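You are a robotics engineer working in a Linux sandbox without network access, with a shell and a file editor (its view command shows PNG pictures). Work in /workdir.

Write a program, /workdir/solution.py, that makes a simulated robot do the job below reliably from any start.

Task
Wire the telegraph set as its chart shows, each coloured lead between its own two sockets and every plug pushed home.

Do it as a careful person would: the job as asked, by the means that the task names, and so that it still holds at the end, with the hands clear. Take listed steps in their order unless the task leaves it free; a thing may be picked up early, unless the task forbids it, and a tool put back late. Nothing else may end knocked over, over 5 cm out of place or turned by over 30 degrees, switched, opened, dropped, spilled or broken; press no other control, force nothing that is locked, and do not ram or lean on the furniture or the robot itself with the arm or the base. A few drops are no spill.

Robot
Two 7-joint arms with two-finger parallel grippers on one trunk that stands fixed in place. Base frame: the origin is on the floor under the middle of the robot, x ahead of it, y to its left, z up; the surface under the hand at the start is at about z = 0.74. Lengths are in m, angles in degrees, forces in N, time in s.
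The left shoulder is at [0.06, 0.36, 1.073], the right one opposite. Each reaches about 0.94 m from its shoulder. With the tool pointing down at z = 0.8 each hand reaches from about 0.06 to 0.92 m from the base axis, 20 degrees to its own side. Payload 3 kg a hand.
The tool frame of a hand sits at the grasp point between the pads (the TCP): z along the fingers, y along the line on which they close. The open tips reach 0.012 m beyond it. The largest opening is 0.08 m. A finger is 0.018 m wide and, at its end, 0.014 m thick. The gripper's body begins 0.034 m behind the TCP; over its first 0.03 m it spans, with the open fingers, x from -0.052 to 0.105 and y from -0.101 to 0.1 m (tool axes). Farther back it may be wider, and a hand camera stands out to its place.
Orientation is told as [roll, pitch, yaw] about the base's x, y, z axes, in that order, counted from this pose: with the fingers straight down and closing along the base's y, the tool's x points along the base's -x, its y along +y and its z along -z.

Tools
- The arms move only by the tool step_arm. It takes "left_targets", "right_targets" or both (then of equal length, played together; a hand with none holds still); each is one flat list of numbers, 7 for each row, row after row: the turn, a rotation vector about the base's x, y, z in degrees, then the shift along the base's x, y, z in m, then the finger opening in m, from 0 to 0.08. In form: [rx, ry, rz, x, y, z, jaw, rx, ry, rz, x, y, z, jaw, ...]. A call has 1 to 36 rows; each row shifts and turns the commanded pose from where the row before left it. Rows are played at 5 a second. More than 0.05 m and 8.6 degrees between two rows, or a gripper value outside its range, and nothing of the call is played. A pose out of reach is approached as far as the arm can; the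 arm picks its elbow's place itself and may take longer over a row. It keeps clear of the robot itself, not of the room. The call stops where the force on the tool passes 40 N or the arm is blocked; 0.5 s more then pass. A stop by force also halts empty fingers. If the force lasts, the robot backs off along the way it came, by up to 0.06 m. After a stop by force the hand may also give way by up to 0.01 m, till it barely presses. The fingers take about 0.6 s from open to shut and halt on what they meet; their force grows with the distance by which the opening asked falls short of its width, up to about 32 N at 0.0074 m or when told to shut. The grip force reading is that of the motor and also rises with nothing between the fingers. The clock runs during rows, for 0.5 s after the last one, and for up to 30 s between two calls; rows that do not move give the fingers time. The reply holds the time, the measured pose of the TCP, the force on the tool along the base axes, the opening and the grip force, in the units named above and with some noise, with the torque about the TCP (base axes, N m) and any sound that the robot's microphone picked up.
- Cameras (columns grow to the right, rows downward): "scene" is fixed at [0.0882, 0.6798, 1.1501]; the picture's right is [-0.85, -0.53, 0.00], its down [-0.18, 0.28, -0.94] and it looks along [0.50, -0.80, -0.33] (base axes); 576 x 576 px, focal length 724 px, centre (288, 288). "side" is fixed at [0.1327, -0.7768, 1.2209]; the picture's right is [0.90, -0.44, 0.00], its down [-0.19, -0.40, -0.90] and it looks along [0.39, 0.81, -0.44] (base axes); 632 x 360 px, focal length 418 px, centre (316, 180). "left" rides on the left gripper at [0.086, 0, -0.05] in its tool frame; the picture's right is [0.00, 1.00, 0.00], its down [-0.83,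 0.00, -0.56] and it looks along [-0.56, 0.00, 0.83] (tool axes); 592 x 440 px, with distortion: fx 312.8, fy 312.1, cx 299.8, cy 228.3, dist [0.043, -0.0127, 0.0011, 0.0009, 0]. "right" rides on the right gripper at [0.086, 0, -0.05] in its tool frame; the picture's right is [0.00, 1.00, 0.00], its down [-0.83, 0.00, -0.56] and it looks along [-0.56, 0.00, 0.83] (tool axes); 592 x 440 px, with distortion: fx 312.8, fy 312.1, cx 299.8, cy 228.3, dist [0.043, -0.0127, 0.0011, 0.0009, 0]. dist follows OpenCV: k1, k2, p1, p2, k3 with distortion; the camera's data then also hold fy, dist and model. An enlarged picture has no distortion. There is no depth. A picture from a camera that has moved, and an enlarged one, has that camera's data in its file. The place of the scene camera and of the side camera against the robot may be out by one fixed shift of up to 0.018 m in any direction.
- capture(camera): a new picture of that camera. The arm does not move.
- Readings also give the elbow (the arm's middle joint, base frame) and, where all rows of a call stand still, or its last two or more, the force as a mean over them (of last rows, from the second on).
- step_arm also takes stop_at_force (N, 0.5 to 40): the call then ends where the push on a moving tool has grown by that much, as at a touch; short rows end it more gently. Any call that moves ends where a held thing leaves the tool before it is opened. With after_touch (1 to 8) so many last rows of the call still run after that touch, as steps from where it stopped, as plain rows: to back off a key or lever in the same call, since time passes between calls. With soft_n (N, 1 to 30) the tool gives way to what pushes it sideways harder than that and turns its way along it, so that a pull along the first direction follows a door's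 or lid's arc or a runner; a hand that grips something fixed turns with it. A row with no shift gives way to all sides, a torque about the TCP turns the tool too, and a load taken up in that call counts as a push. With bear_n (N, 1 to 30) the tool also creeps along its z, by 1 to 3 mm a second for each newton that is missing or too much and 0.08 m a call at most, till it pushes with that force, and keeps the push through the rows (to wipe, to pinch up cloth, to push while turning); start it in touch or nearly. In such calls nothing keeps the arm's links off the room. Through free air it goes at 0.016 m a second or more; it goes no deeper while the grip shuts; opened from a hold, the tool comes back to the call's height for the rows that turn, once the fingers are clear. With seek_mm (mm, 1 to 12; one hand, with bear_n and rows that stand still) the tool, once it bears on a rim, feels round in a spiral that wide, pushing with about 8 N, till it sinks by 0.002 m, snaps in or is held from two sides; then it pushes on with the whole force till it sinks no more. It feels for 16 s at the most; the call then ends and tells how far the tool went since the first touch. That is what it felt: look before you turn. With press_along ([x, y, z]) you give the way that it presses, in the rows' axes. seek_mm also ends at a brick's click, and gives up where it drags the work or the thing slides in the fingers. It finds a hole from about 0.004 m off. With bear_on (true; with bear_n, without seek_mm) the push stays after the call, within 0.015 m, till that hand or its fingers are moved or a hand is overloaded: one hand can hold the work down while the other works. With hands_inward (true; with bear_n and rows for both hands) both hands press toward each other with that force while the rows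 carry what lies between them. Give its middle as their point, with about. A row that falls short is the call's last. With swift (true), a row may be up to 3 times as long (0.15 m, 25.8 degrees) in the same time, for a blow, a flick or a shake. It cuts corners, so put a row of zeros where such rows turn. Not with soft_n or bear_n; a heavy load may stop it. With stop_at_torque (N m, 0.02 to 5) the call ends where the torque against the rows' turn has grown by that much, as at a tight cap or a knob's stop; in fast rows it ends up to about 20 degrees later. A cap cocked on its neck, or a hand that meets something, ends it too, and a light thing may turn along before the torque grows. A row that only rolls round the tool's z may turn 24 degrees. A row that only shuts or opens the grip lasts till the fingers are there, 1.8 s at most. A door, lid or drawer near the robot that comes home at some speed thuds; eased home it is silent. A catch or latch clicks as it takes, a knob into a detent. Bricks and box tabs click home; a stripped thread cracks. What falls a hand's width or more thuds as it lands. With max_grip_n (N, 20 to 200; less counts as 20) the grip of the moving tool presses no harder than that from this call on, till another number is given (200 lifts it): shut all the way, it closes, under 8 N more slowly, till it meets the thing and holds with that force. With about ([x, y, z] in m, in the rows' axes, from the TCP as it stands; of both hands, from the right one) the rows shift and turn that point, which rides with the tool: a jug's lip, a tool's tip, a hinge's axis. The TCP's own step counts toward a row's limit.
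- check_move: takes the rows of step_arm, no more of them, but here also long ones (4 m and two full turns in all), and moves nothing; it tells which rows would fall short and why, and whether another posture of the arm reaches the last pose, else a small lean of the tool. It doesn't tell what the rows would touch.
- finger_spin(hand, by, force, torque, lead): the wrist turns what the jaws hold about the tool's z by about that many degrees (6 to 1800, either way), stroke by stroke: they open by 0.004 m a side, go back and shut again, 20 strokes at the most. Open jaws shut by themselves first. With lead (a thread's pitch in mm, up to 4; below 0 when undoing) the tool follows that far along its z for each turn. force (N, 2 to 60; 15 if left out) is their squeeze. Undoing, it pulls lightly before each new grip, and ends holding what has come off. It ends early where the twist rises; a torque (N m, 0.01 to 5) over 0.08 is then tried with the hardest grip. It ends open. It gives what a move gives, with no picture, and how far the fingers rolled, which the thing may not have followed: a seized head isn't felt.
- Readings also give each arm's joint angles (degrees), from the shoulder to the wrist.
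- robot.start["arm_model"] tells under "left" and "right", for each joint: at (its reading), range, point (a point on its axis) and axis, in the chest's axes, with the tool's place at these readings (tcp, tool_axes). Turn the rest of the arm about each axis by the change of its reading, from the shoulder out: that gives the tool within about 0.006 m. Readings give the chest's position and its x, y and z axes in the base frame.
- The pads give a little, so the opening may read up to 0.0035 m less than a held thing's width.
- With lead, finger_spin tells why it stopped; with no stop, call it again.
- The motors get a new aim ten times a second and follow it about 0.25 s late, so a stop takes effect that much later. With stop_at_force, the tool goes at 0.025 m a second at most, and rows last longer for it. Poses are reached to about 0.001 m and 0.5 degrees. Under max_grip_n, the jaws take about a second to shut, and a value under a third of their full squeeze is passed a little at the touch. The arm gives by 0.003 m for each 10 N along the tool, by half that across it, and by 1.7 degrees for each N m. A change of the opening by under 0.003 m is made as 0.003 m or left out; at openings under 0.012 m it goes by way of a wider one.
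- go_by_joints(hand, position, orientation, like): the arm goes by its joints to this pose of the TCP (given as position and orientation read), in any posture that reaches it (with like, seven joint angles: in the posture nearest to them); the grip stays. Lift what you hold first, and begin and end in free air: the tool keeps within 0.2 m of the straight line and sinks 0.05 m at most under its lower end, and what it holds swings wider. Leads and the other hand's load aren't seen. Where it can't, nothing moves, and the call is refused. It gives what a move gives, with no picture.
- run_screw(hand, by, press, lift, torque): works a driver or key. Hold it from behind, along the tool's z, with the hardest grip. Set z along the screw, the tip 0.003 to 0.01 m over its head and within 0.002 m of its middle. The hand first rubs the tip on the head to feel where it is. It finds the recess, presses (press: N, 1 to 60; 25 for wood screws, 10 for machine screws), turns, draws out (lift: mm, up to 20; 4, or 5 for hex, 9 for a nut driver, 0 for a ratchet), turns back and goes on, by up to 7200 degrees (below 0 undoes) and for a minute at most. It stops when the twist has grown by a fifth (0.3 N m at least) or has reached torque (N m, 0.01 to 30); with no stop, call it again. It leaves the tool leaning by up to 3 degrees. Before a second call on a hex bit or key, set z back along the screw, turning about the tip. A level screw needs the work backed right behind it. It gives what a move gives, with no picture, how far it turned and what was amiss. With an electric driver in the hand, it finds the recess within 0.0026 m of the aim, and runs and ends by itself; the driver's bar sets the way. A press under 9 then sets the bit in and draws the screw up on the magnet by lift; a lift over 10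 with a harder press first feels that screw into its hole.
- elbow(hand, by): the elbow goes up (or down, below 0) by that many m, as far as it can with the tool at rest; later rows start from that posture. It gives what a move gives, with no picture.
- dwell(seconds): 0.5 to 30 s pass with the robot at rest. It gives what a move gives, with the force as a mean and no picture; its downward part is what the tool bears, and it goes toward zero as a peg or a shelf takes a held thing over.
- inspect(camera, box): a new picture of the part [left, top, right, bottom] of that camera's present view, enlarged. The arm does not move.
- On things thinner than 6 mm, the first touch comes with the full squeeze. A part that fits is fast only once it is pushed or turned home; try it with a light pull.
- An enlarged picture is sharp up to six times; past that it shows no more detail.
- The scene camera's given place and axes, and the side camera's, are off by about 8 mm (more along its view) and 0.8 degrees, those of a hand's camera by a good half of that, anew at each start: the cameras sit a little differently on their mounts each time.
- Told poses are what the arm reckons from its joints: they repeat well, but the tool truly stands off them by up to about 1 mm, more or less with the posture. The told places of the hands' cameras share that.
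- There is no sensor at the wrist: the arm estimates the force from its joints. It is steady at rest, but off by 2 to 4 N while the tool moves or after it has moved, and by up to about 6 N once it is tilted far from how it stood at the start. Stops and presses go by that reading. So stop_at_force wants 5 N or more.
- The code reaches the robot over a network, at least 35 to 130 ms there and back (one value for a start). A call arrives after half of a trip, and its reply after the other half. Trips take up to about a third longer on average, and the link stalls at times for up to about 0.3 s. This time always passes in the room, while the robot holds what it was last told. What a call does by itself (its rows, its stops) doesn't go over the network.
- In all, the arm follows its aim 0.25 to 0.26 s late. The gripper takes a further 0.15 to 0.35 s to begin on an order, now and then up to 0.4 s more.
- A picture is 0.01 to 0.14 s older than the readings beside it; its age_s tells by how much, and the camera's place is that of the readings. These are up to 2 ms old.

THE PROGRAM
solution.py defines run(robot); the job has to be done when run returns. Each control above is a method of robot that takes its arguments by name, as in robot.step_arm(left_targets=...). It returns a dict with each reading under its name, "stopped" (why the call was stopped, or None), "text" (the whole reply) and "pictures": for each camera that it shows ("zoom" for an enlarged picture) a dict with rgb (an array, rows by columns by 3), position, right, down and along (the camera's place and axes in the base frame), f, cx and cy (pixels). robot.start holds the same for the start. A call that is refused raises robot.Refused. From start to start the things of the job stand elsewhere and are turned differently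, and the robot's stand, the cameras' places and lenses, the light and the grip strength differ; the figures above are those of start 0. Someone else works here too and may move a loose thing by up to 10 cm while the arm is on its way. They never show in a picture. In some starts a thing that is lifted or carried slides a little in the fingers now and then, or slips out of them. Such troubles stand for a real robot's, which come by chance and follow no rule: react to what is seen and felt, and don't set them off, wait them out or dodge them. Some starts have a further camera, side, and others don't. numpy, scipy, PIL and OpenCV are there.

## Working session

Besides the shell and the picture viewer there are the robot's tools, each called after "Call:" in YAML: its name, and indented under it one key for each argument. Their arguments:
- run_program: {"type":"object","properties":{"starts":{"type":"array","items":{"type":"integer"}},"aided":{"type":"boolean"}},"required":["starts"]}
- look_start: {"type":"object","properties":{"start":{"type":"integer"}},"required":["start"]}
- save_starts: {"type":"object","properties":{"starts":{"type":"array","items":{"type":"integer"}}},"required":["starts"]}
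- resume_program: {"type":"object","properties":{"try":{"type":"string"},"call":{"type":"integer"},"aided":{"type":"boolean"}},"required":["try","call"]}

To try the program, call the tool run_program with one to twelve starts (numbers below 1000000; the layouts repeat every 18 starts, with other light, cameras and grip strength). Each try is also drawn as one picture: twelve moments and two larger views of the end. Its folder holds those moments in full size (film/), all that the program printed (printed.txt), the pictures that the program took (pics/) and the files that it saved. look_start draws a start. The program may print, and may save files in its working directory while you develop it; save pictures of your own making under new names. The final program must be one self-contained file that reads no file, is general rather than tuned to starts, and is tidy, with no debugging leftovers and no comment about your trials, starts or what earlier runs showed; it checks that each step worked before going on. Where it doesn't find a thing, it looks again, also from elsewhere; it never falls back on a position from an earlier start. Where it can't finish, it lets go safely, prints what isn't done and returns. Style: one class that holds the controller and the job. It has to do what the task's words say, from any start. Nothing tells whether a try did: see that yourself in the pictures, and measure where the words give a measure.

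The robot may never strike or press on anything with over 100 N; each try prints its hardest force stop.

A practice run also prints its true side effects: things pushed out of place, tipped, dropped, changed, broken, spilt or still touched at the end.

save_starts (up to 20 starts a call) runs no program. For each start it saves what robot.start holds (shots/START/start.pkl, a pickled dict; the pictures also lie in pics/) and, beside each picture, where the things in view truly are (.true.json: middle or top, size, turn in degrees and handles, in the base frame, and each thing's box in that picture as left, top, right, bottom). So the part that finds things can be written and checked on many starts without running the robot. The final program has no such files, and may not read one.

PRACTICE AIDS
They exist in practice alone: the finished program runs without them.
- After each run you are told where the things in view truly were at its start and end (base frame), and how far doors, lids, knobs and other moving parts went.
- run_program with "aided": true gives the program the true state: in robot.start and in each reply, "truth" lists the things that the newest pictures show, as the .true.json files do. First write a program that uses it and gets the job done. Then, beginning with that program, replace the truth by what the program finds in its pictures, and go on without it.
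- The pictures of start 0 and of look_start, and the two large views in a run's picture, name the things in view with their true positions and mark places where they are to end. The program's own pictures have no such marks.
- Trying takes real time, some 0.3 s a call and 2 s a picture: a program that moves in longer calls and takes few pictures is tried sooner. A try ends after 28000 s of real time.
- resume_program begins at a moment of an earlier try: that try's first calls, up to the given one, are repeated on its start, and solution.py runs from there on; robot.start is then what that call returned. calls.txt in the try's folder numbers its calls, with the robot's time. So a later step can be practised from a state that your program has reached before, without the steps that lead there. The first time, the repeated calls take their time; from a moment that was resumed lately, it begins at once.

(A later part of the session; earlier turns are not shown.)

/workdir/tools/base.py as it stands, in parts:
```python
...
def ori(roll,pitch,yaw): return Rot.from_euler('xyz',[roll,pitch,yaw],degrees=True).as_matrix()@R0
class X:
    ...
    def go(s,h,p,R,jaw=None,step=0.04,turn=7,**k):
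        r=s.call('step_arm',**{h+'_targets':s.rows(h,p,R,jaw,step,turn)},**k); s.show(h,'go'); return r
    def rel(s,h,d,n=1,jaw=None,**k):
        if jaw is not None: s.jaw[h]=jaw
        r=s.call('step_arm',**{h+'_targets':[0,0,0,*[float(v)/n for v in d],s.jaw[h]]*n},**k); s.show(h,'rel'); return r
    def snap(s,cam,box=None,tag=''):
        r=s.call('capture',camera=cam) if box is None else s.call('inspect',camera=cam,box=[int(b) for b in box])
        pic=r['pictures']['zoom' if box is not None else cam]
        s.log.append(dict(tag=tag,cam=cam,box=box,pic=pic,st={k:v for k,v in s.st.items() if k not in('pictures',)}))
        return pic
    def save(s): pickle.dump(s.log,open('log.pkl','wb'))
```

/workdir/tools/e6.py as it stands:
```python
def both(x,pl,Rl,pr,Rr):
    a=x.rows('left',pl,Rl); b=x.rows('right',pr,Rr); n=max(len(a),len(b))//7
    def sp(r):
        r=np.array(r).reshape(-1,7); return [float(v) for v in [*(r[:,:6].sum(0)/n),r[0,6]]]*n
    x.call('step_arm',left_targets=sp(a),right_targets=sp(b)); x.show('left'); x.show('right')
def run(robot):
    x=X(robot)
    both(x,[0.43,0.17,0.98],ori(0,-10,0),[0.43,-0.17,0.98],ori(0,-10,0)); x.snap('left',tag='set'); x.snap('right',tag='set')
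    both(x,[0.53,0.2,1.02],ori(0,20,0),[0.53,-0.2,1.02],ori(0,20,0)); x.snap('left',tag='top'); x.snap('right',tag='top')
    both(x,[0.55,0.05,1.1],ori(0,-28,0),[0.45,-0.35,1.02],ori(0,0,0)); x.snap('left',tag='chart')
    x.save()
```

View /workdir/tmp/m1.png

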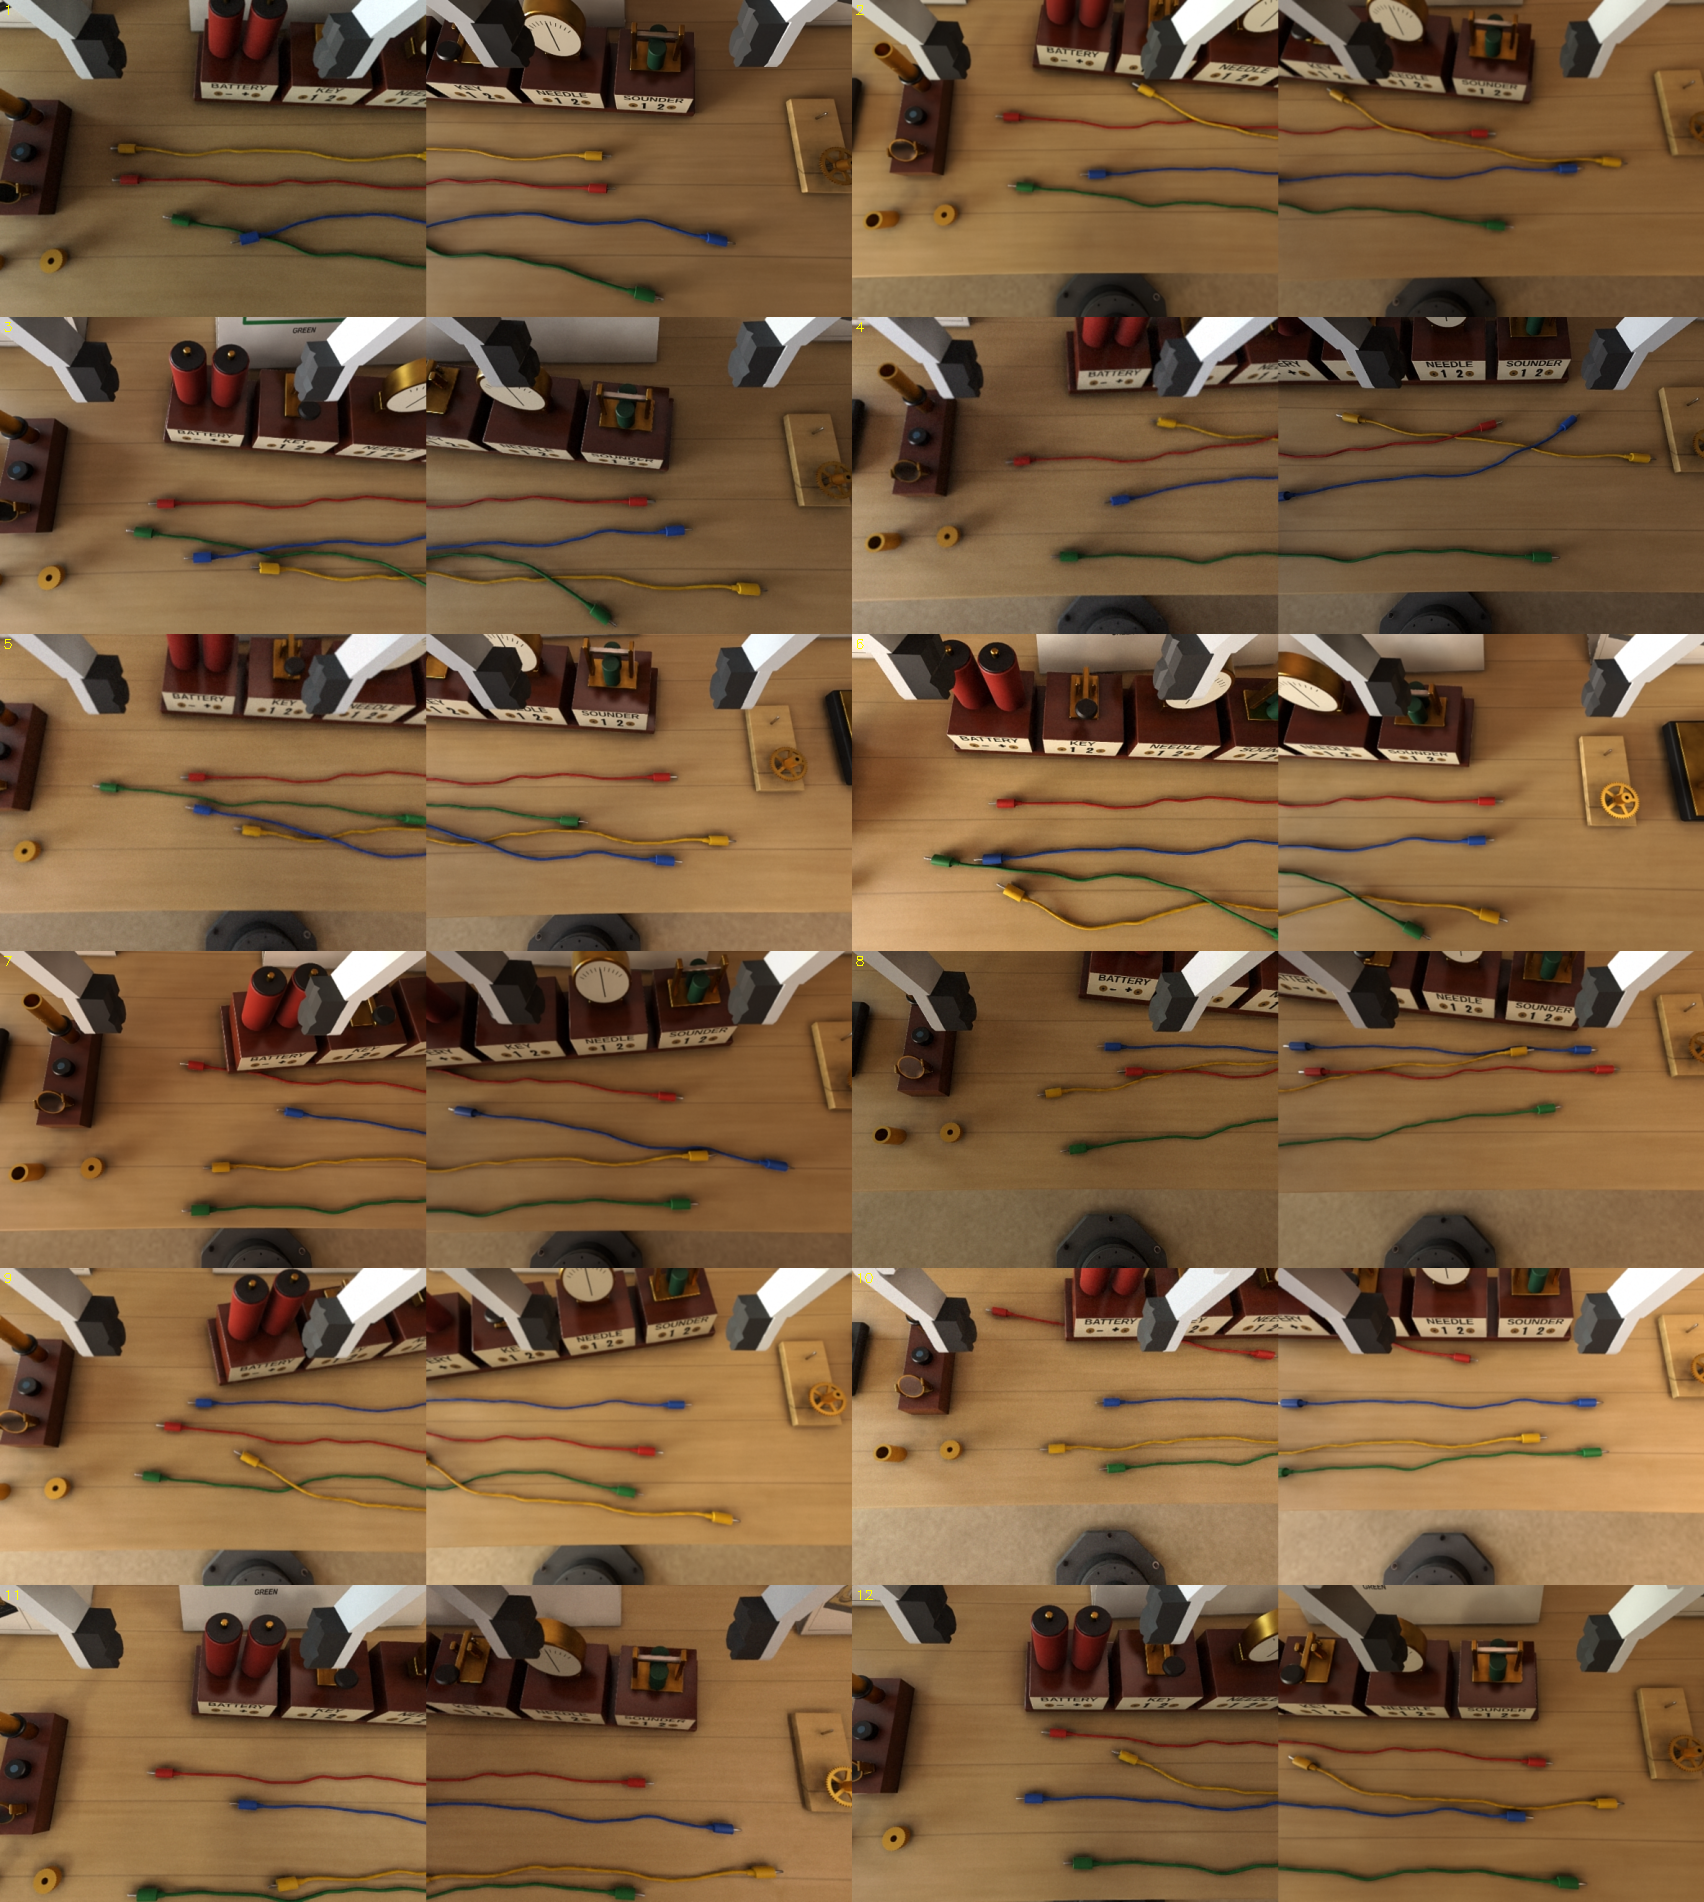

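```bash
cd /workdir; sed -i "s/; x.show('left'); x.show('right')//" tools/e6.py; cat tools/base.py tools/e6.py > solution.py
```

```text
(no output)
```

Call:
run_program:
  starts: [0,13,14,15,16,17]
  aided: true

```text
start 0: the program ran to its end; ended at 6 s after 8 calls; force stops 0; side effects: none; picture: runs/008_start0/film.png
truly, at the start (base frame, m): red lead middle [0.432, -0.025, 0.743]; red plug middle [0.473, 0.209, 0.747], turned -9.0 degrees; red plug middle [0.392, -0.259, 0.747], turned 170.0 degrees; yellow lead middle [0.352, -0.131, 0.743]; yellow plug middle [0.338, 0.106, 0.747], turned 4.0 degrees; yellow plug middle [0.37, -0.369, 0.747], turned -176.0 degrees; blue lead middle [0.469, -0.145, 0.743]; blue plug middle [0.434, 0.085, 0.75], turned 22.0 degrees; blue plug middle [0.465, -0.382, 0.747], turned -179.0 degrees; green lead middle [0.419, 0.045, 0.743]; green plug middle [0.458, 0.278, 0.747], turned -3.0 degrees; green plug middle [0.334, -0.174, 0.747], turned 147.0 degrees; lens tube middle [0.555, 0.415, 0.8], turned -90.0 degrees; telegraph set middle [0.616, -0.11, 0.813], turned -83.0 degrees; black eyepiece middle [0.5, 0.415, 0.77], turned -90.0 degrees; wiring chart middle [0.838, -0.109, 0.873], turned -94.0 degrees
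truly, at the end (base frame, m): red lead middle [0.432, -0.025, 0.743]; red plug middle [0.473, 0.209, 0.747], turned -9.0 degrees; red plug middle [0.392, -0.259, 0.747], turned 170.0 degrees; yellow lead middle [0.352, -0.131, 0.743]; yellow plug middle [0.338, 0.106, 0.747], turned 4.0 degrees; yellow plug middle [0.37, -0.369, 0.747], turned -176.0 degrees; blue lead middle [0.469, -0.145, 0.743]; blue plug middle [0.434, 0.085, 0.75], turned 22.0 degrees; blue plug middle [0.465, -0.382, 0.747], turned -179.0 degrees; green lead middle [0.419, 0.045, 0.743]; green plug middle [0.458, 0.278, 0.747], turned -3.0 degrees; green plug middle [0.334, -0.174, 0.747], turned 147.0 degrees; new wheel middle [0.48, -0.535, 0.772], turned -90.0 degrees; wheel stand middle [0.52, -0.535, 0.756], turned -90.0 degrees; telegraph set middle [0.616, -0.11, 0.813], turned -83.0 degrees; thumb nut middle [0.505, -0.664, 0.82], turned -90.0 degrees

start 13: the program ran to its end; ended at 6 s after 8 calls; force stops 0; side effects: none; picture: runs/008_start13/film.png
truly, at the start (base frame, m): red lead middle [0.447, -0.02, 0.743]; red plug middle [0.454, 0.218, 0.747], turned -2.0 degrees; red plug middle [0.421, -0.255, 0.747], turned 168.0 degrees; yellow lead middle [0.351, 0.027, 0.743]; yellow plug middle [0.344, 0.265, 0.747], turned 1.0 degrees; yellow plug middle [0.394, -0.204, 0.747], turned -160.0 degrees; blue lead middle [0.437, -0.12, 0.743]; blue plug middle [0.41, 0.116, 0.747], turned 8.0 degrees; blue plug middle [0.476, -0.352, 0.747], turned -172.0 degrees; green lead middle [0.325, -0.099, 0.743]; green plug middle [0.301, 0.138, 0.747], turned 6.0 degrees; green plug middle [0.348, -0.336, 0.747], turned -174.0 degrees; new wheel middle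 [0.48, -0.535, 0.772], turned -90.0 degrees; wheel stand middle [0.52, -0.535, 0.756], turned -90.0 degrees; thumb nut middle [0.505, -0.664, 0.82], turned -90.0 degrees; lens tube middle [0.555, 0.415, 0.8], turned -90.0 degrees
truly, at the end (base frame, m): red lead middle [0.447, -0.02, 0.743]; red plug middle [0.454, 0.218, 0.747], turned -2.0 degrees; red plug middle [0.421, -0.255, 0.747], turned 168.0 degrees; yellow lead middle [0.351, 0.027, 0.743]; yellow plug middle [0.344, 0.265, 0.747], turned 1.0 degrees; yellow plug middle [0.394, -0.204, 0.747], turned -160.0 degrees; blue lead middle [0.437, -0.12, 0.743]; blue plug middle [0.41, 0.116, 0.747], turned 8.0 degrees; blue plug middle [0.476, -0.352, 0.747], turned -172.0 degrees; green lead middle [0.325, -0.099, 0.743]; green plug middle [0.301, 0.138, 0.747], turned 6.0 degrees; green plug middle [0.348, -0.336, 0.747], turned -174.0 degrees; new wheel middle [0.48, -0.535, 0.772], turned -90.0 degrees; wheel stand middle [0.52, -0.535, 0.756], turned -90.0 degrees; telegraph set middle [0.625, -0.11, 0.813], turned -87.0 degrees; thumb nut middle [0.505, -0.664, 0.82], turned -90.0 degrees

start 14: the program ran to its end; ended at 7 s after 8 calls; force stops 0; side effects: none; picture: runs/008_start14/film.png
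truly, at the start (base frame, m): red lead middle [0.516, 0.203, 0.743]; red plug middle [0.525, 0.436, 0.747], turned -14.0 degrees; red plug middle [0.499, -0.03, 0.747], turned 172.0 degrees; yellow lead middle [0.489, 0.146, 0.744]; yellow plug middle [0.547, 0.376, 0.747], turned -4.0 degrees; yellow plug middle [0.432, -0.083, 0.747], turned 169.0 degrees; blue lead middle [0.484, -0.024, 0.744]; blue plug middle [0.472, 0.215, 0.747], turned 0.0 degrees; blue plug middle [0.491, -0.262, 0.747], turned -179.0 degrees; green lead middle [0.362, 0.162, 0.743]; green plug middle [0.359, 0.4, 0.747], turned 0.0 degrees; green plug middle [0.362, -0.076, 0.747], turned -180.0 degrees; lens tube middle [0.605, 0.565, 0.8], turned -90.0 degrees; swivel mirror middle [0.494, 0.565, 0.784], turned -75.0 degrees; black eyepiece middle [0.55, 0.565, 0.77], turned -90.0 degrees; optics block middle [0.55, 0.565, 0.757], turned -90.0 degrees
truly, at the end (base frame, m): red lead middle [0.516, 0.203, 0.743]; red plug middle [0.525, 0.436, 0.747], turned -14.0 degrees; red plug middle [0.499, -0.03, 0.747], turned 172.0 degrees; yellow lead middle [0.489, 0.146, 0.744]; yellow plug middle [0.547, 0.376, 0.747], turned -4.0 degrees; yellow plug middle [0.432, -0.083, 0.747], turned 169.0 degrees; blue lead middle [0.484, -0.024, 0.744]; blue plug middle [0.472, 0.215, 0.747], turned 0.0 degrees; blue plug middle [0.491, -0.262, 0.747], turned -179.0 degrees; green lead middle [0.362, 0.162, 0.743]; green plug middle [0.359, 0.4, 0.747], turned 0.0 degrees; green plug middle [0.362, -0.076, 0.747], turned -180.0 degrees; new wheel middle [0.53, -0.385, 0.772], turned -90.0 degrees; thumb nut middle [0.555, -0.514, 0.82], turned -90.0 degrees; wheel stand middle [0.57, -0.385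, 0.756], turned -90.0 degrees; telegraph set middle [0.647, 0.05, 0.813], turned -95.0 degrees

start 15: the program ran to its end; ended at 8 s after 8 calls; force stops 0; side effects: none; picture: runs/008_start15/film.png
truly, at the start (base frame, m): red lead middle [0.513, 0.058, 0.743]; red plug middle [0.563, 0.29, 0.747], turned -13.0 degrees; red plug middle [0.454, -0.171, 0.747], turned 167.0 degrees; yellow lead middle [0.439, -0.062, 0.743]; yellow plug middle [0.508, 0.166, 0.747], turned -16.0 degrees; yellow plug middle [0.373, -0.291, 0.747], turned 164.0 degrees; blue lead middle [0.503, -0.146, 0.743]; blue plug middle [0.558, 0.082, 0.747], turned -1.0 degrees; blue plug middle [0.441, -0.375, 0.747], turned 170.0 degrees; green lead middle [0.386, 0.079, 0.743]; green plug middle [0.437, 0.312, 0.747], turned -13.0 degrees; green plug middle [0.333, -0.153, 0.747], turned 167.0 degrees; lens tube middle [0.555, 0.465, 0.8], turned -90.0 degrees; telegraph set middle [0.637, -0.028, 0.813], turned -86.0 degrees; black eyepiece middle [0.5, 0.465, 0.77], turned -90.0 degrees; wiring chart middle [0.847, -0.023, 0.873], turned -92.0 degrees
truly, at the end (base frame, m): red lead middle [0.513, 0.058, 0.743]; red plug middle [0.563, 0.29, 0.747], turned -13.0 degrees; red plug middle [0.454, -0.171, 0.747], turned 167.0 degrees; yellow lead middle [0.439, -0.062, 0.743]; yellow plug middle [0.508, 0.166, 0.747], turned -16.0 degrees; yellow plug middle [0.373, -0.291, 0.747], turned 164.0 degrees; blue lead middle [0.503, -0.146, 0.743]; blue plug middle [0.558, 0.082, 0.747], turned -1.0 degrees; blue plug middle [0.441, -0.375, 0.747], turned 170.0 degrees; green lead middle [0.386, 0.079, 0.743]; green plug middle [0.437, 0.312, 0.747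], turned -13.0 degrees; green plug middle [0.333, -0.153, 0.747], turned 167.0 degrees; new wheel middle [0.48, -0.485, 0.772], turned -90.0 degrees; wheel stand middle [0.52, -0.485, 0.756], turned -90.0 degrees; thumb nut middle [0.505, -0.614, 0.82], turned -90.0 degrees; telegraph set middle [0.637, -0.028, 0.813], turned -86.0 degrees

start 16: the program ran to its end; ended at 7 s after 8 calls; force stops 0; side effects: none; picture: runs/008_start16/film.png
truly, at the start (base frame, m): red lead middle [0.605, 0.075, 0.743]; red plug middle [0.586, 0.312, 0.747], turned 5.0 degrees; red plug middle [0.625, -0.162, 0.747], turned -175.0 degrees; yellow lead middle [0.506, -0.098, 0.743]; yellow plug middle [0.477, 0.139, 0.747], turned 12.0 degrees; yellow plug middle [0.527, -0.335, 0.747], turned -175.0 degrees; blue lead middle [0.538, -0.008, 0.743]; blue plug middle [0.546, 0.23, 0.747], turned -4.0 degrees; blue plug middle [0.565, -0.241, 0.747], turned -161.0 degrees; green lead middle [0.486, 0.17, 0.743]; green plug middle [0.5, 0.407, 0.747], turned -4.0 degrees; green plug middle [0.471, -0.068, 0.747], turned 176.0 degrees; telegraph set middle [0.744, 0.055, 0.813], turned -91.0 degrees; wiring chart middle [0.937, -0.037, 0.873], turned -93.0 degrees; new wheel middle [0.63, -0.435, 0.772], turned -90.0 degrees; knurled nut middle [0.505, 0.47, 0.747], turned -90.0 degrees
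truly, at the end (base frame, m): red lead middle [0.605, 0.075, 0.743]; red plug middle [0.586, 0.312, 0.747], turned 5.0 degrees; red plug middle [0.625, -0.162, 0.747], turned -175.0 degrees; yellow lead middle [0.506, -0.098, 0.743]; yellow plug middle [0.477, 0.139, 0.747], turned 12.0 degrees; yellow plug middle [0.527, -0.335, 0.747], turned -175.0 degrees; blue lead middle [0.538, -0.008, 0.743]; blue plug middle [0.546, 0.23, 0.747], turned -4.0 degrees; blue plug middle [0.565, -0.241, 0.747], turned -161.0 degrees; green lead middle [0.486, 0.17, 0.743]; green plug middle [0.5, 0.407, 0.747], turned -4.0 degrees; green plug middle [0.471, -0.068, 0.747], turned 176.0 degrees; new wheel middle [0.63, -0.435, 0.772], turned -90.0 degrees; thumb nut middle [0.655, -0.564, 0.82], turned -90.0 degrees; wheel stand middle [0.67, -0.435, 0.756], turned -90.0 degrees; telegraph set middle [0.744, 0.055, 0.813], turned -91.0 degrees

start 17: the program ran to its end; ended at 8 s after 8 calls; force stops 0; side effects: none; picture: runs/008_start17/film.png
truly, at the start (base frame, m): red lead middle [0.533, 0.057, 0.743]; red plug middle [0.542, 0.294, 0.747], turned -2.0 degrees; red plug middle [0.526, -0.179, 0.747], turned 169.0 degrees; yellow lead middle [0.48, -0.222, 0.743]; yellow plug middle [0.455, 0.003, 0.747], turned -15.0 degrees; yellow plug middle [0.506, -0.453, 0.747], turned 168.0 degrees; blue lead middle [0.508, -0.149, 0.745]; blue plug middle [0.559, 0.08, 0.747], turned -2.0 degrees; blue plug middle [0.442, -0.377, 0.747], turned 168.0 degrees; green lead middle [0.42, -0.039, 0.743]; green plug middle [0.452, 0.196, 0.747], turned -8.0 degrees; green plug middle [0.385, -0.275, 0.747], turned 172.0 degrees; new wheel middle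 [0.53, -0.535, 0.772], turned -90.0 degrees; wheel stand middle [0.57, -0.535, 0.756], turned -90.0 degrees; telegraph set middle [0.668, -0.069, 0.813], turned -93.0 degrees; thumb nut middle [0.555, -0.664, 0.82], turned -90.0 degrees
truly, at the end (base frame, m): red lead middle [0.533, 0.057, 0.743]; red plug middle [0.542, 0.294, 0.747], turned -2.0 degrees; red plug middle [0.526, -0.179, 0.747], turned 169.0 degrees; yellow lead middle [0.48, -0.222, 0.743]; yellow plug middle [0.455, 0.003, 0.747], turned -15.0 degrees; yellow plug middle [0.506, -0.453, 0.747], turned 168.0 degrees; blue lead middle [0.508, -0.149, 0.745]; blue plug middle [0.559, 0.08, 0.747], turned -2.0 degrees; blue plug middle [0.442, -0.377, 0.747], turned 168.0 degrees; green lead middle [0.42, -0.039, 0.743]; green plug middle [0.452, 0.196, 0.747], turned -8.0 degrees; green plug middle [0.385, -0.275, 0.747], turned 172.0 degrees; new wheel middle [0.53, -0.535, 0.772], turned -90.0 degrees; wheel stand middle [0.57, -0.535, 0.756], turned -90.0 degrees; telegraph set middle [0.668, -0.069, 0.813], turned -93.0 degrees; thumb nut middle [0.555, -0.664, 0.82], turned -90.0 degrees
```

```bash
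cd /workdir; cat > tools/e7.py <<'E'
def run(robot):
    x=X(robot); h='left'
    def show(h,tag=''):
        if tag=='go' and not x.st['stopped']: return
        print(np.round(np.array(x.st[h+'_position'])*1000).astype(int),x.st[h+'_ft_force'],x.st[h+'_opening'],(x.st['stopped'] or '')[:10],[l for l in x.last['text'].split('\n') if l.startswith('heard')] or '')
    x.show=show
    pl=max([q for q in robot.start['truth'] if q['name']=='red plug'],key=lambda q:q['centre'][1])
    c=np.array(pl['centre']); psi=pl['yaw']+90; d=np.array([np.cos(np.radians(psi)),np.sin(np.radians(psi)),0])
    deep=c[0]>0.7
    R=ori(0,-5 if deep else 25,psi)
    g=c-d*0.002; g[2]=0.754
    if not deep: R=ori(0,-10,psi-180); 
    x.go(h,g+[0,0,0.2],R,jaw=0.03); x.go(h,g+[0,0,0.03],R);
    x.go(h,g,R,stop_at_force=10); x.rel(h,[0,0,0],2,jaw=0.0); x.rel(h,[0,0,0.003],1)
    x.snap('scene')
    pull=np.array([-0.9,-0.43,0]) if deep else np.array([-1,-0.1,0])
    for i in range(14):
        x.rel(h,pull*0.012,3,stop_at_force=15)
        if x.st['stopped']: x.snap('scene')
    x.snap('scene'); x.rel(h,[0,0,0],2,jaw=0.03); x.rel(h,[0,0,0.15],4); x.snap('scene')
    x.save()
E
cat tools/base.py tools/e7.py > solution.py
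```

```text
(no output)
```

Call:
run_program:
  starts: [7,10]
  aided: true

```text
start 7: the program ran to its end; ended at 29 s after 24 calls; force stops 0; side effects: none; picture: runs/009_start7/film.png
truly, at the start (base frame, m): red lead middle [0.593, -0.013, 0.743]; red plug middle [0.62, 0.223, 0.748], turned -6.0 degrees; red plug middle [0.565, -0.249, 0.747], turned 173.0 degrees; yellow lead middle [0.462, -0.055, 0.743]; yellow plug middle [0.455, 0.183, 0.747], turned 2.0 degrees; yellow plug middle [0.473, -0.292, 0.747], turned -178.0 degrees; blue lead middle [0.501, -0.17, 0.743]; blue plug middle [0.54, 0.065, 0.747], turned -10.0 degrees; blue plug middle [0.46, -0.404, 0.747], turned 170.0 degrees; green lead middle [0.402, -0.025, 0.743]; green plug middle [0.396, 0.213, 0.747], turned 1.0 degrees; green plug middle [0.406, -0.263, 0.747], turned -179.0 degrees; new wheel middle [0.58, -0.535, 0.772], turned -90.0 degrees; telegraph set middle [0.693, -0.089, 0.814], turned -85.0 degrees; wheel stand middle [0.62, -0.535, 0.756], turned -90.0 degrees; thumb nut middle [0.605, -0.664, 0.82], turned -90.0 degrees
truly, at the end (base frame, m): red lead middle [0.539, -0.007, 0.743]; red plug middle [0.451, 0.207, 0.747], turned 26.0 degrees; red plug middle [0.567, -0.24, 0.747], turned 176.0 degrees; yellow lead middle [0.461, -0.055, 0.743]; yellow plug middle [0.431, 0.18, 0.747], turned 16.0 degrees; yellow plug middle [0.472, -0.292, 0.747], turned -178.0 degrees; blue lead middle [0.499, -0.17, 0.743]; blue plug middle [0.51, 0.066, 0.747], turned 7.0 degrees; blue plug middle [0.461, -0.404, 0.747], turned 170.0 degrees; green lead middle [0.402, -0.025, 0.743]; green plug middle [0.396, 0.213, 0.747], turned 1.0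 degrees; green plug middle [0.406, -0.263, 0.747], turned -179.0 degrees; knurled nut middle [0.455, 0.37, 0.747], turned -90.0 degrees; swivel mirror middle [0.544, 0.415, 0.784], turned -75.0 degrees; black eyepiece middle [0.6, 0.415, 0.77], turned -90.0 degrees; brass column middle [0.45, 0.455, 0.757], turned -90.0 degrees
[620 221 754] [-0.6, -2.6, 1.3] 0.0127  
[620 221 757] [-0.9, -3.1, 0.4] 0.0127  
[608 220 756] [1.7, -3.5, -0.3] 0.0127  
[597 217 757] [4.1, -7.6, -1.6] 0.0127  
[587 214 758] [9.1, -8.6, -4.0] 0.0127  
[576 213 758] [8.4, -10.7, -1.0] 0.0127  
[560 216 757] [0.1, -2.4, 1.5] 0.0127  
[549 215 758] [1.1, -1.0, -1.0] 0.0127  
[536 213 757] [-0.1, -2.0, -1.1] 0.0127  
[524 212 757] [-0.2, 0.2, 1.2] 0.0127  
[512 211 757] [-0.2, -1.4, 0.5] 0.0127  
[501 210 757] [0.5, -1.7, -0.1] 0.0127  
[488 208 757] [0.4, -1.1, 0.0] 0.0127  
[476 207 757] [0.1, -0.3, 0.1] 0.0127  
[464 206 757] [0.1, -2.5, 1.7] 0.0127  
[453 205 757] [0.9, -1.6, -0.5] 0.0127  
[453 205 757] [0.8, -1.6, -0.3] 0.0297  
[452 205 907] [-1.0, -2.4, 0.6] 0.0297

start 10: the program ran to its end; ended at 30 s after 24 calls; force stops 0; side effects: none; picture: runs/009_start10/film.png
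truly, at the start (base frame, m): red lead middle [0.713, 0.076, 0.743]; red plug middle [0.759, 0.31, 0.747], turned -11.0 degrees; red plug middle [0.666, -0.157, 0.747], turned 170.0 degrees; yellow lead middle [0.515, -0.031, 0.743]; yellow plug middle [0.505, 0.207, 0.747], turned 3.0 degrees; yellow plug middle [0.527, -0.268, 0.747], turned -177.0 degrees; blue lead middle [0.586, -0.123, 0.743]; blue plug middle [0.582, 0.115, 0.747], turned 0.0 degrees; blue plug middle [0.586, -0.361, 0.747], turned -180.0 degrees; green lead middle [0.491, -0.123, 0.743]; green plug middle [0.474, 0.115, 0.747], turned 4.0 degrees; green plug middle [0.506, -0.36, 0.747], turned -176.0 degrees; knurled nut middle [0.505, 0.37, 0.747], turned -90.0 degrees; telegraph set middle [0.761, -0.076, 0.815], turned -90.0 degrees; swivel mirror middle [0.594, 0.415, 0.784], turned -75.0 degrees; new wheel middle [0.63, -0.535, 0.772], turned -90.0 degrees
truly, at the end (base frame, m): red lead middle [0.689, 0.064, 0.743]; red plug middle [0.608, 0.228, 0.747], turned 5.0 degrees; red plug middle [0.666, -0.158, 0.747], turned 170.0 degrees; yellow lead middle [0.515, -0.031, 0.743]; yellow plug middle [0.505, 0.207, 0.747], turned 3.0 degrees; yellow plug middle [0.527, -0.268, 0.747], turned -177.0 degrees; blue lead middle [0.586, -0.123, 0.743]; blue plug middle [0.582, 0.115, 0.747], turned 0.0 degrees; blue plug middle [0.586, -0.361, 0.747], turned -180.0 degrees; green lead middle [0.491, -0.123, 0.743]; green plug middle [0.474, 0.115, 0.747], turned 4.0 degrees; green plug middle [0.506, -0.36, 0.747], turned -176.0 degrees; swivel mirror middle [0.594, 0.415, 0.784], turned -75.0 degrees; black eyepiece middle [0.65, 0.415, 0.77], turned -90.0 degrees; lens tube middle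 [0.705, 0.415, 0.8], turned -90.0 degrees; knurled nut middle [0.505, 0.37, 0.747], turned -90.0 degrees
[758 308 754] [-0.9, -1.8, -0.2] 0.0127  
[758 308 757] [-0.3, -1.1, -1.5] 0.0127  
[748 303 756] [0.4, -1.0, -2.9] 0.0127  
[737 298 756] [1.7, -2.3, -2.2] 0.0127  
[726 293 758] [1.7, 0.6, -1.4] 0.0127  
[715 288 757] [-0.5, -0.1, -2.2] 0.0127  
[705 283 757] [0.4, -0.6, -1.7] 0.0127  
[694 278 757] [-0.5, 0.3, -0.6] 0.0127  
[683 273 757] [1.0, 0.1, -2.5] 0.0127  
[672 268 756] [-0.7, -0.3, -1.9] 0.0127  
[661 262 757] [0.5, -0.3, -1.5] 0.0127  
[651 257 757] [-1.1, 0.5, -1.4] 0.0127  
[639 252 756] [2.5, -0.8, -1.8] 0.0127  
[629 247 757] [1.2, 1.2, -1.7] 0.0127  
[620 241 757] [6.5, -1.7, -2.2] 0.0127  
[612 236 758] [12.3, -3.5, -1.6] 0.0129  
[615 235 758] [-0.2, 0.0, -2.8] 0.03  
[607 238 906] [-0.1, -0.6, -3.6] 0.03
```

```bash
cd /workdir && ls && ls runs tools && cat tools/base.py tools/cam.py && cat tools/ba0.py
```

```text
pics
runs
shots
solution.py
start0
tmp
tools
runs:
002_start0
003_start0
004_start0
005_start0
006_start0
007_start1
007_start10
007_start11
007_start12
007_start2
007_start3
007_start4
007_start5
007_start6
007_start7
007_start8
007_start9
008_start0
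008_start13
008_start14
008_start15
008_start16
008_start17
009_start10
009_start7

tools:
ba0.py
base.py
cam.py
e1.py
e2.py
e3.py
e4.py
e5.py
e6.py
e7.py
logm.py
mont.py
import numpy as np, cv2, pickle, time
from scipy.spatial.transform import Rotation as Rot
R0=np.diag([-1.,1.,-1.])
def ori(roll,pitch,yaw): return Rot.from_euler('xyz',[roll,pitch,yaw],degrees=True).as_matrix()@R0
class X:
    def __init__(s,robot):
        s.r=robot; s.st=robot.start; s.jaw={h:robot.start[h+'_opening'] for h in('left','right')}; s.n=0; s.log=[]
    def pose(s,h): return np.array(s.st[h+'_position']),ori(*s.st[h+'_orientation'])
    def call(s,name,**k):
        t=time.time(); r=getattr(s.r,name)(**k)
        if 'left_position' in r: s.st=r
        s.last=r
        return r
    def show(s,h,tag=''):
        r=s.st; print(tag,'t',r['time'],h,r[h+'_position'],r[h+'_orientation'],'F',r[h+'_ft_force'],'T',r[h+'_torque'],'jaw',r[h+'_opening'],r[h+'_finger_force'],'q',r[h+'_joint angles'],'stop',r['stopped'],'pics',list(r.get('pictures',{})))
    def rows(s,h,p,R,jaw=None,step=0.04,turn=7):
        p0,Rc=s.pose(h)
        if jaw is not None: s.jaw[h]=jaw
        rv=Rot.from_matrix(R@Rc.T).as_rotvec(degrees=True); d=np.array(p)-p0
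        n=int(max(1,np.ceil(np.linalg.norm(d)/step),np.ceil(np.linalg.norm(rv)/turn)))
        return [float(v) for v in [*(rv/n),*(d/n),s.jaw[h]]]*n
    def go(s,h,p,R,jaw=None,step=0.04,turn=7,**k):
        r=s.call('step_arm',**{h+'_targets':s.rows(h,p,R,jaw,step,turn)},**k); s.show(h,'go'); return r
    def rel(s,h,d,n=1,jaw=None,**k):
        if jaw is not None: s.jaw[h]=jaw
        r=s.call('step_arm',**{h+'_targets':[0,0,0,*[float(v)/n for v in d],s.jaw[h]]*n},**k); s.show(h,'rel'); return r
    def snap(s,cam,box=None,tag=''):
        r=s.call('capture',camera=cam) if box is None else s.call('inspect',camera=cam,box=[int(b) for b in box])
        pic=r['pictures']['zoom' if box is not None else cam]
        s.log.append(dict(tag=tag,cam=cam,box=box,pic=pic,st={k:v for k,v in s.st.items() if k not in('pictures',)}))
        return pic
    def save(s): pickle.dump(s.log,open('log.pkl','wb'))
import numpy as np, cv2
class Cam:
    def __init__(s,pic):
        s.C=np.array(pic['position'],float); M=np.array([pic['right'],pic['down'],pic['along']],float)
        u,_,v=np.linalg.svd(M); s.M=u@v
        s.K=np.array([[pic['f'],0,pic['cx']],[0,pic.get('fy',pic['f']),pic['cy']],[0,0,1.]]); s.d=np.array(pic.get('dist',[0]*5),float); s.rgb=pic.get('rgb')
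    def proj(s,P):
        P=np.asarray(P,float); q=(P-s.C)@s.M.T; x=q[...,0]/q[...,2]; y=q[...,1]/q[...,2]; r=x*x+y*y; k1,k2,p1,p2,_=s.d
        g=1+k1*r+k2*r*r; xd=x*g+2*p1*x*y+p2*(r+2*x*x); yd=y*g+p1*(r+2*y*y)+2*p2*x*y
        return np.stack([s.K[0,0]*xd+s.K[0,2],s.K[1,1]*yd+s.K[1,2]],-1)
    def ray(s,uv):
        n=cv2.undistortPoints(np.asarray(uv,float).reshape(-1,1,2),s.K,s.d).reshape(-1,2)
        return np.c_[n,np.ones(len(n))]@s.M
    def warp(s,o,a,b,na,nb):
        P=np.asarray(o)+np.arange(na)[None,:,None]*np.asarray(a)+np.arange(nb)[:,None,None]*np.asarray(b)
        uv=s.proj(P).astype(np.float32)-0.5
        return cv2.remap(s.rgb,uv[...,0],uv[...,1],cv2.INTER_CUBIC)
import sys; sys.path.insert(0,'tools')
from cam import *; from base import ori,Rot; import pickle
from scipy.optimize import least_squares
L=[l for l in pickle.load(open('runs/003_start0/log.pkl','rb')) if l['tag']=='cal']
def frame(x,y,yaw):
    a=np.radians(yaw); return np.array([x,y,0]),np.array([np.cos(a),np.sin(a),0]),np.array([np.sin(a),-np.cos(a),0])
def socks(o,n,t,pitch,s,z): return np.array([o+t*((k//2-1.5)*pitch+(k%2-.5)*s)+[0,0,z] for k in range(8)])
o,n,t=frame(0.616-0.055*.9925,-0.11-0.055*.122,7)
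S=socks(o,n,t,0.132,0.06,0.771)
g=np.arange(-36,37)/4; rr=np.hypot(*np.meshgrid(g,g)); T=np.clip((rr-7)*2+.5,0,1).astype(np.float32); T[rr<2]=-.2
obs=[]
for i,l in enumerate(L):
    c=Cam(l['pic'])
    for k in range(8):
        w=c.warp(S[k]-t*0.025+[0,0,0.025],t/4000,[0,0,-1/4000],201,201).astype(np.float32)
        m=cv2.matchTemplate(w[...,2]+w[...,1],T,cv2.TM_CCOEFF_NORMED); _,v,_,(a,b)=cv2.minMaxLoc(m)
        if v>0.85 and 0<a<128 and 0<b<128:
            a2=a+.5*(m[b,a-1]-m[b,a+1])/(m[b,a-1]-2*m[b,a]+m[b,a+1]); b2=b+.5*(m[b-1,a]-m[b+1,a])/(m[b-1,a]-2*m[b,a]+m[b+1,a])
            P=S[k]+t*(a2-64)/4000-np.array([0,0,1])*(b2-64)/4000
            obs.append((i,k,c.proj(P),v))
print(len(obs))
def cam(l,d):
    c=Cam(l['pic']); c.C=c.C+d[:3]@c.M; c.M=Rot.from_rotvec(d[3:]).as_matrix()@c.M; return c
def res(p):
    o,n,t=frame(*p[:3]); S=socks(o,n,t,*p[3:6])
    cs=[cam(l,p[6:12] if l['cam']=='left' else p[12:18]) for l in L]
    for j,c in enumerate(cs): c.C=c.C+p[18+3*j:21+3*j]
    return np.r_[np.concatenate([cs[i].proj(S[k])-uv for i,k,uv,v in obs])/0.2,p[18:]/0.0004]
r=least_squares(res,np.r_[o[0],o[1],7,.132,.06,.771,np.zeros(12+3*len(L))],x_scale='jac',loss='soft_l1')
np.set_printoptions(precision=4,suppress=True)
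sd=np.sqrt(np.diag(np.linalg.inv(r.jac.T@r.jac)))
print(r.x[:6],sd[:6]); print(r.x[6:18].reshape(2,6)*[1e3,1e3,1e3,57.3,57.3,57.3]);print(sd[6:18].reshape(2,6)*[1e3,1e3,1e3,57.3,57.3,57.3]); print(r.x[18:].reshape(-1,3)*1e3); print(np.std(r.fun[:2*len(obs)])*.2)
for l in L[:6]:
    h=l['cam']; R=ori(*l['st'][h+'_orientation']); print(R.T@(l['pic']['position']-np.array(l['st'][h+'_position'])), (Cam(l['pic']).M@R).ravel())
for l in L[6:]:
    h=l['cam']; R=ori(*l['st'][h+'_orientation']); print(R.T@(l['pic']['position']-np.array(l['st'][h+'_position'])), (Cam(l['pic']).M@R).ravel())
pickle.dump(r.x,open('tmp/ba0.pkl','wb'))
# metric pictures
A=pickle.load(open('runs/003_start0/log.pkl','rb')); p=r.x; o,n,t=frame(*p[:3]); Z=np.array([0,0,1.])
def grid(w,step):
    w=w.copy()
    for k in range(0,w.shape[1],step): w[:,k]=(w[:,k]*.6+np.array([0,100,100])).astype(np.uint8)
    for k in range(0,w.shape[0],step): w[k]=(w[k]*.6+np.array([0,100,100])).astype(np.uint8)
    return w
gam=lambda w:(255*(w/255.)**.5).astype(np.uint8)
a=grid(gam(cam(A[15],p[12:18]).warp(np.array(A[15]['st']['left_position'])+[0.07,0,0.13],[-1/4000,0,0],[0,0,-1/4000],800,600)),40)
b=grid(gam(cam(A[21],p[12:18]).warp(o-t*0.066+n*0.07+Z*0.89,-n/4000,-Z/4000,800,600)),40)
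c=grid(cam(A[8],p[12:18]).warp(o+Z*0.82,t/4000,-Z/4000,800,360),40)
d=grid(cam(A[23],p[12:18]).warp([0.485,-0.42,0.747],[0,1/10000,0],[-1/10000,0,0],800,360),50)
cv2.imwrite('tmp/m1.png',np.vstack([np.hstack([a,b]),np.hstack([c,d])])[...,::-1])
```

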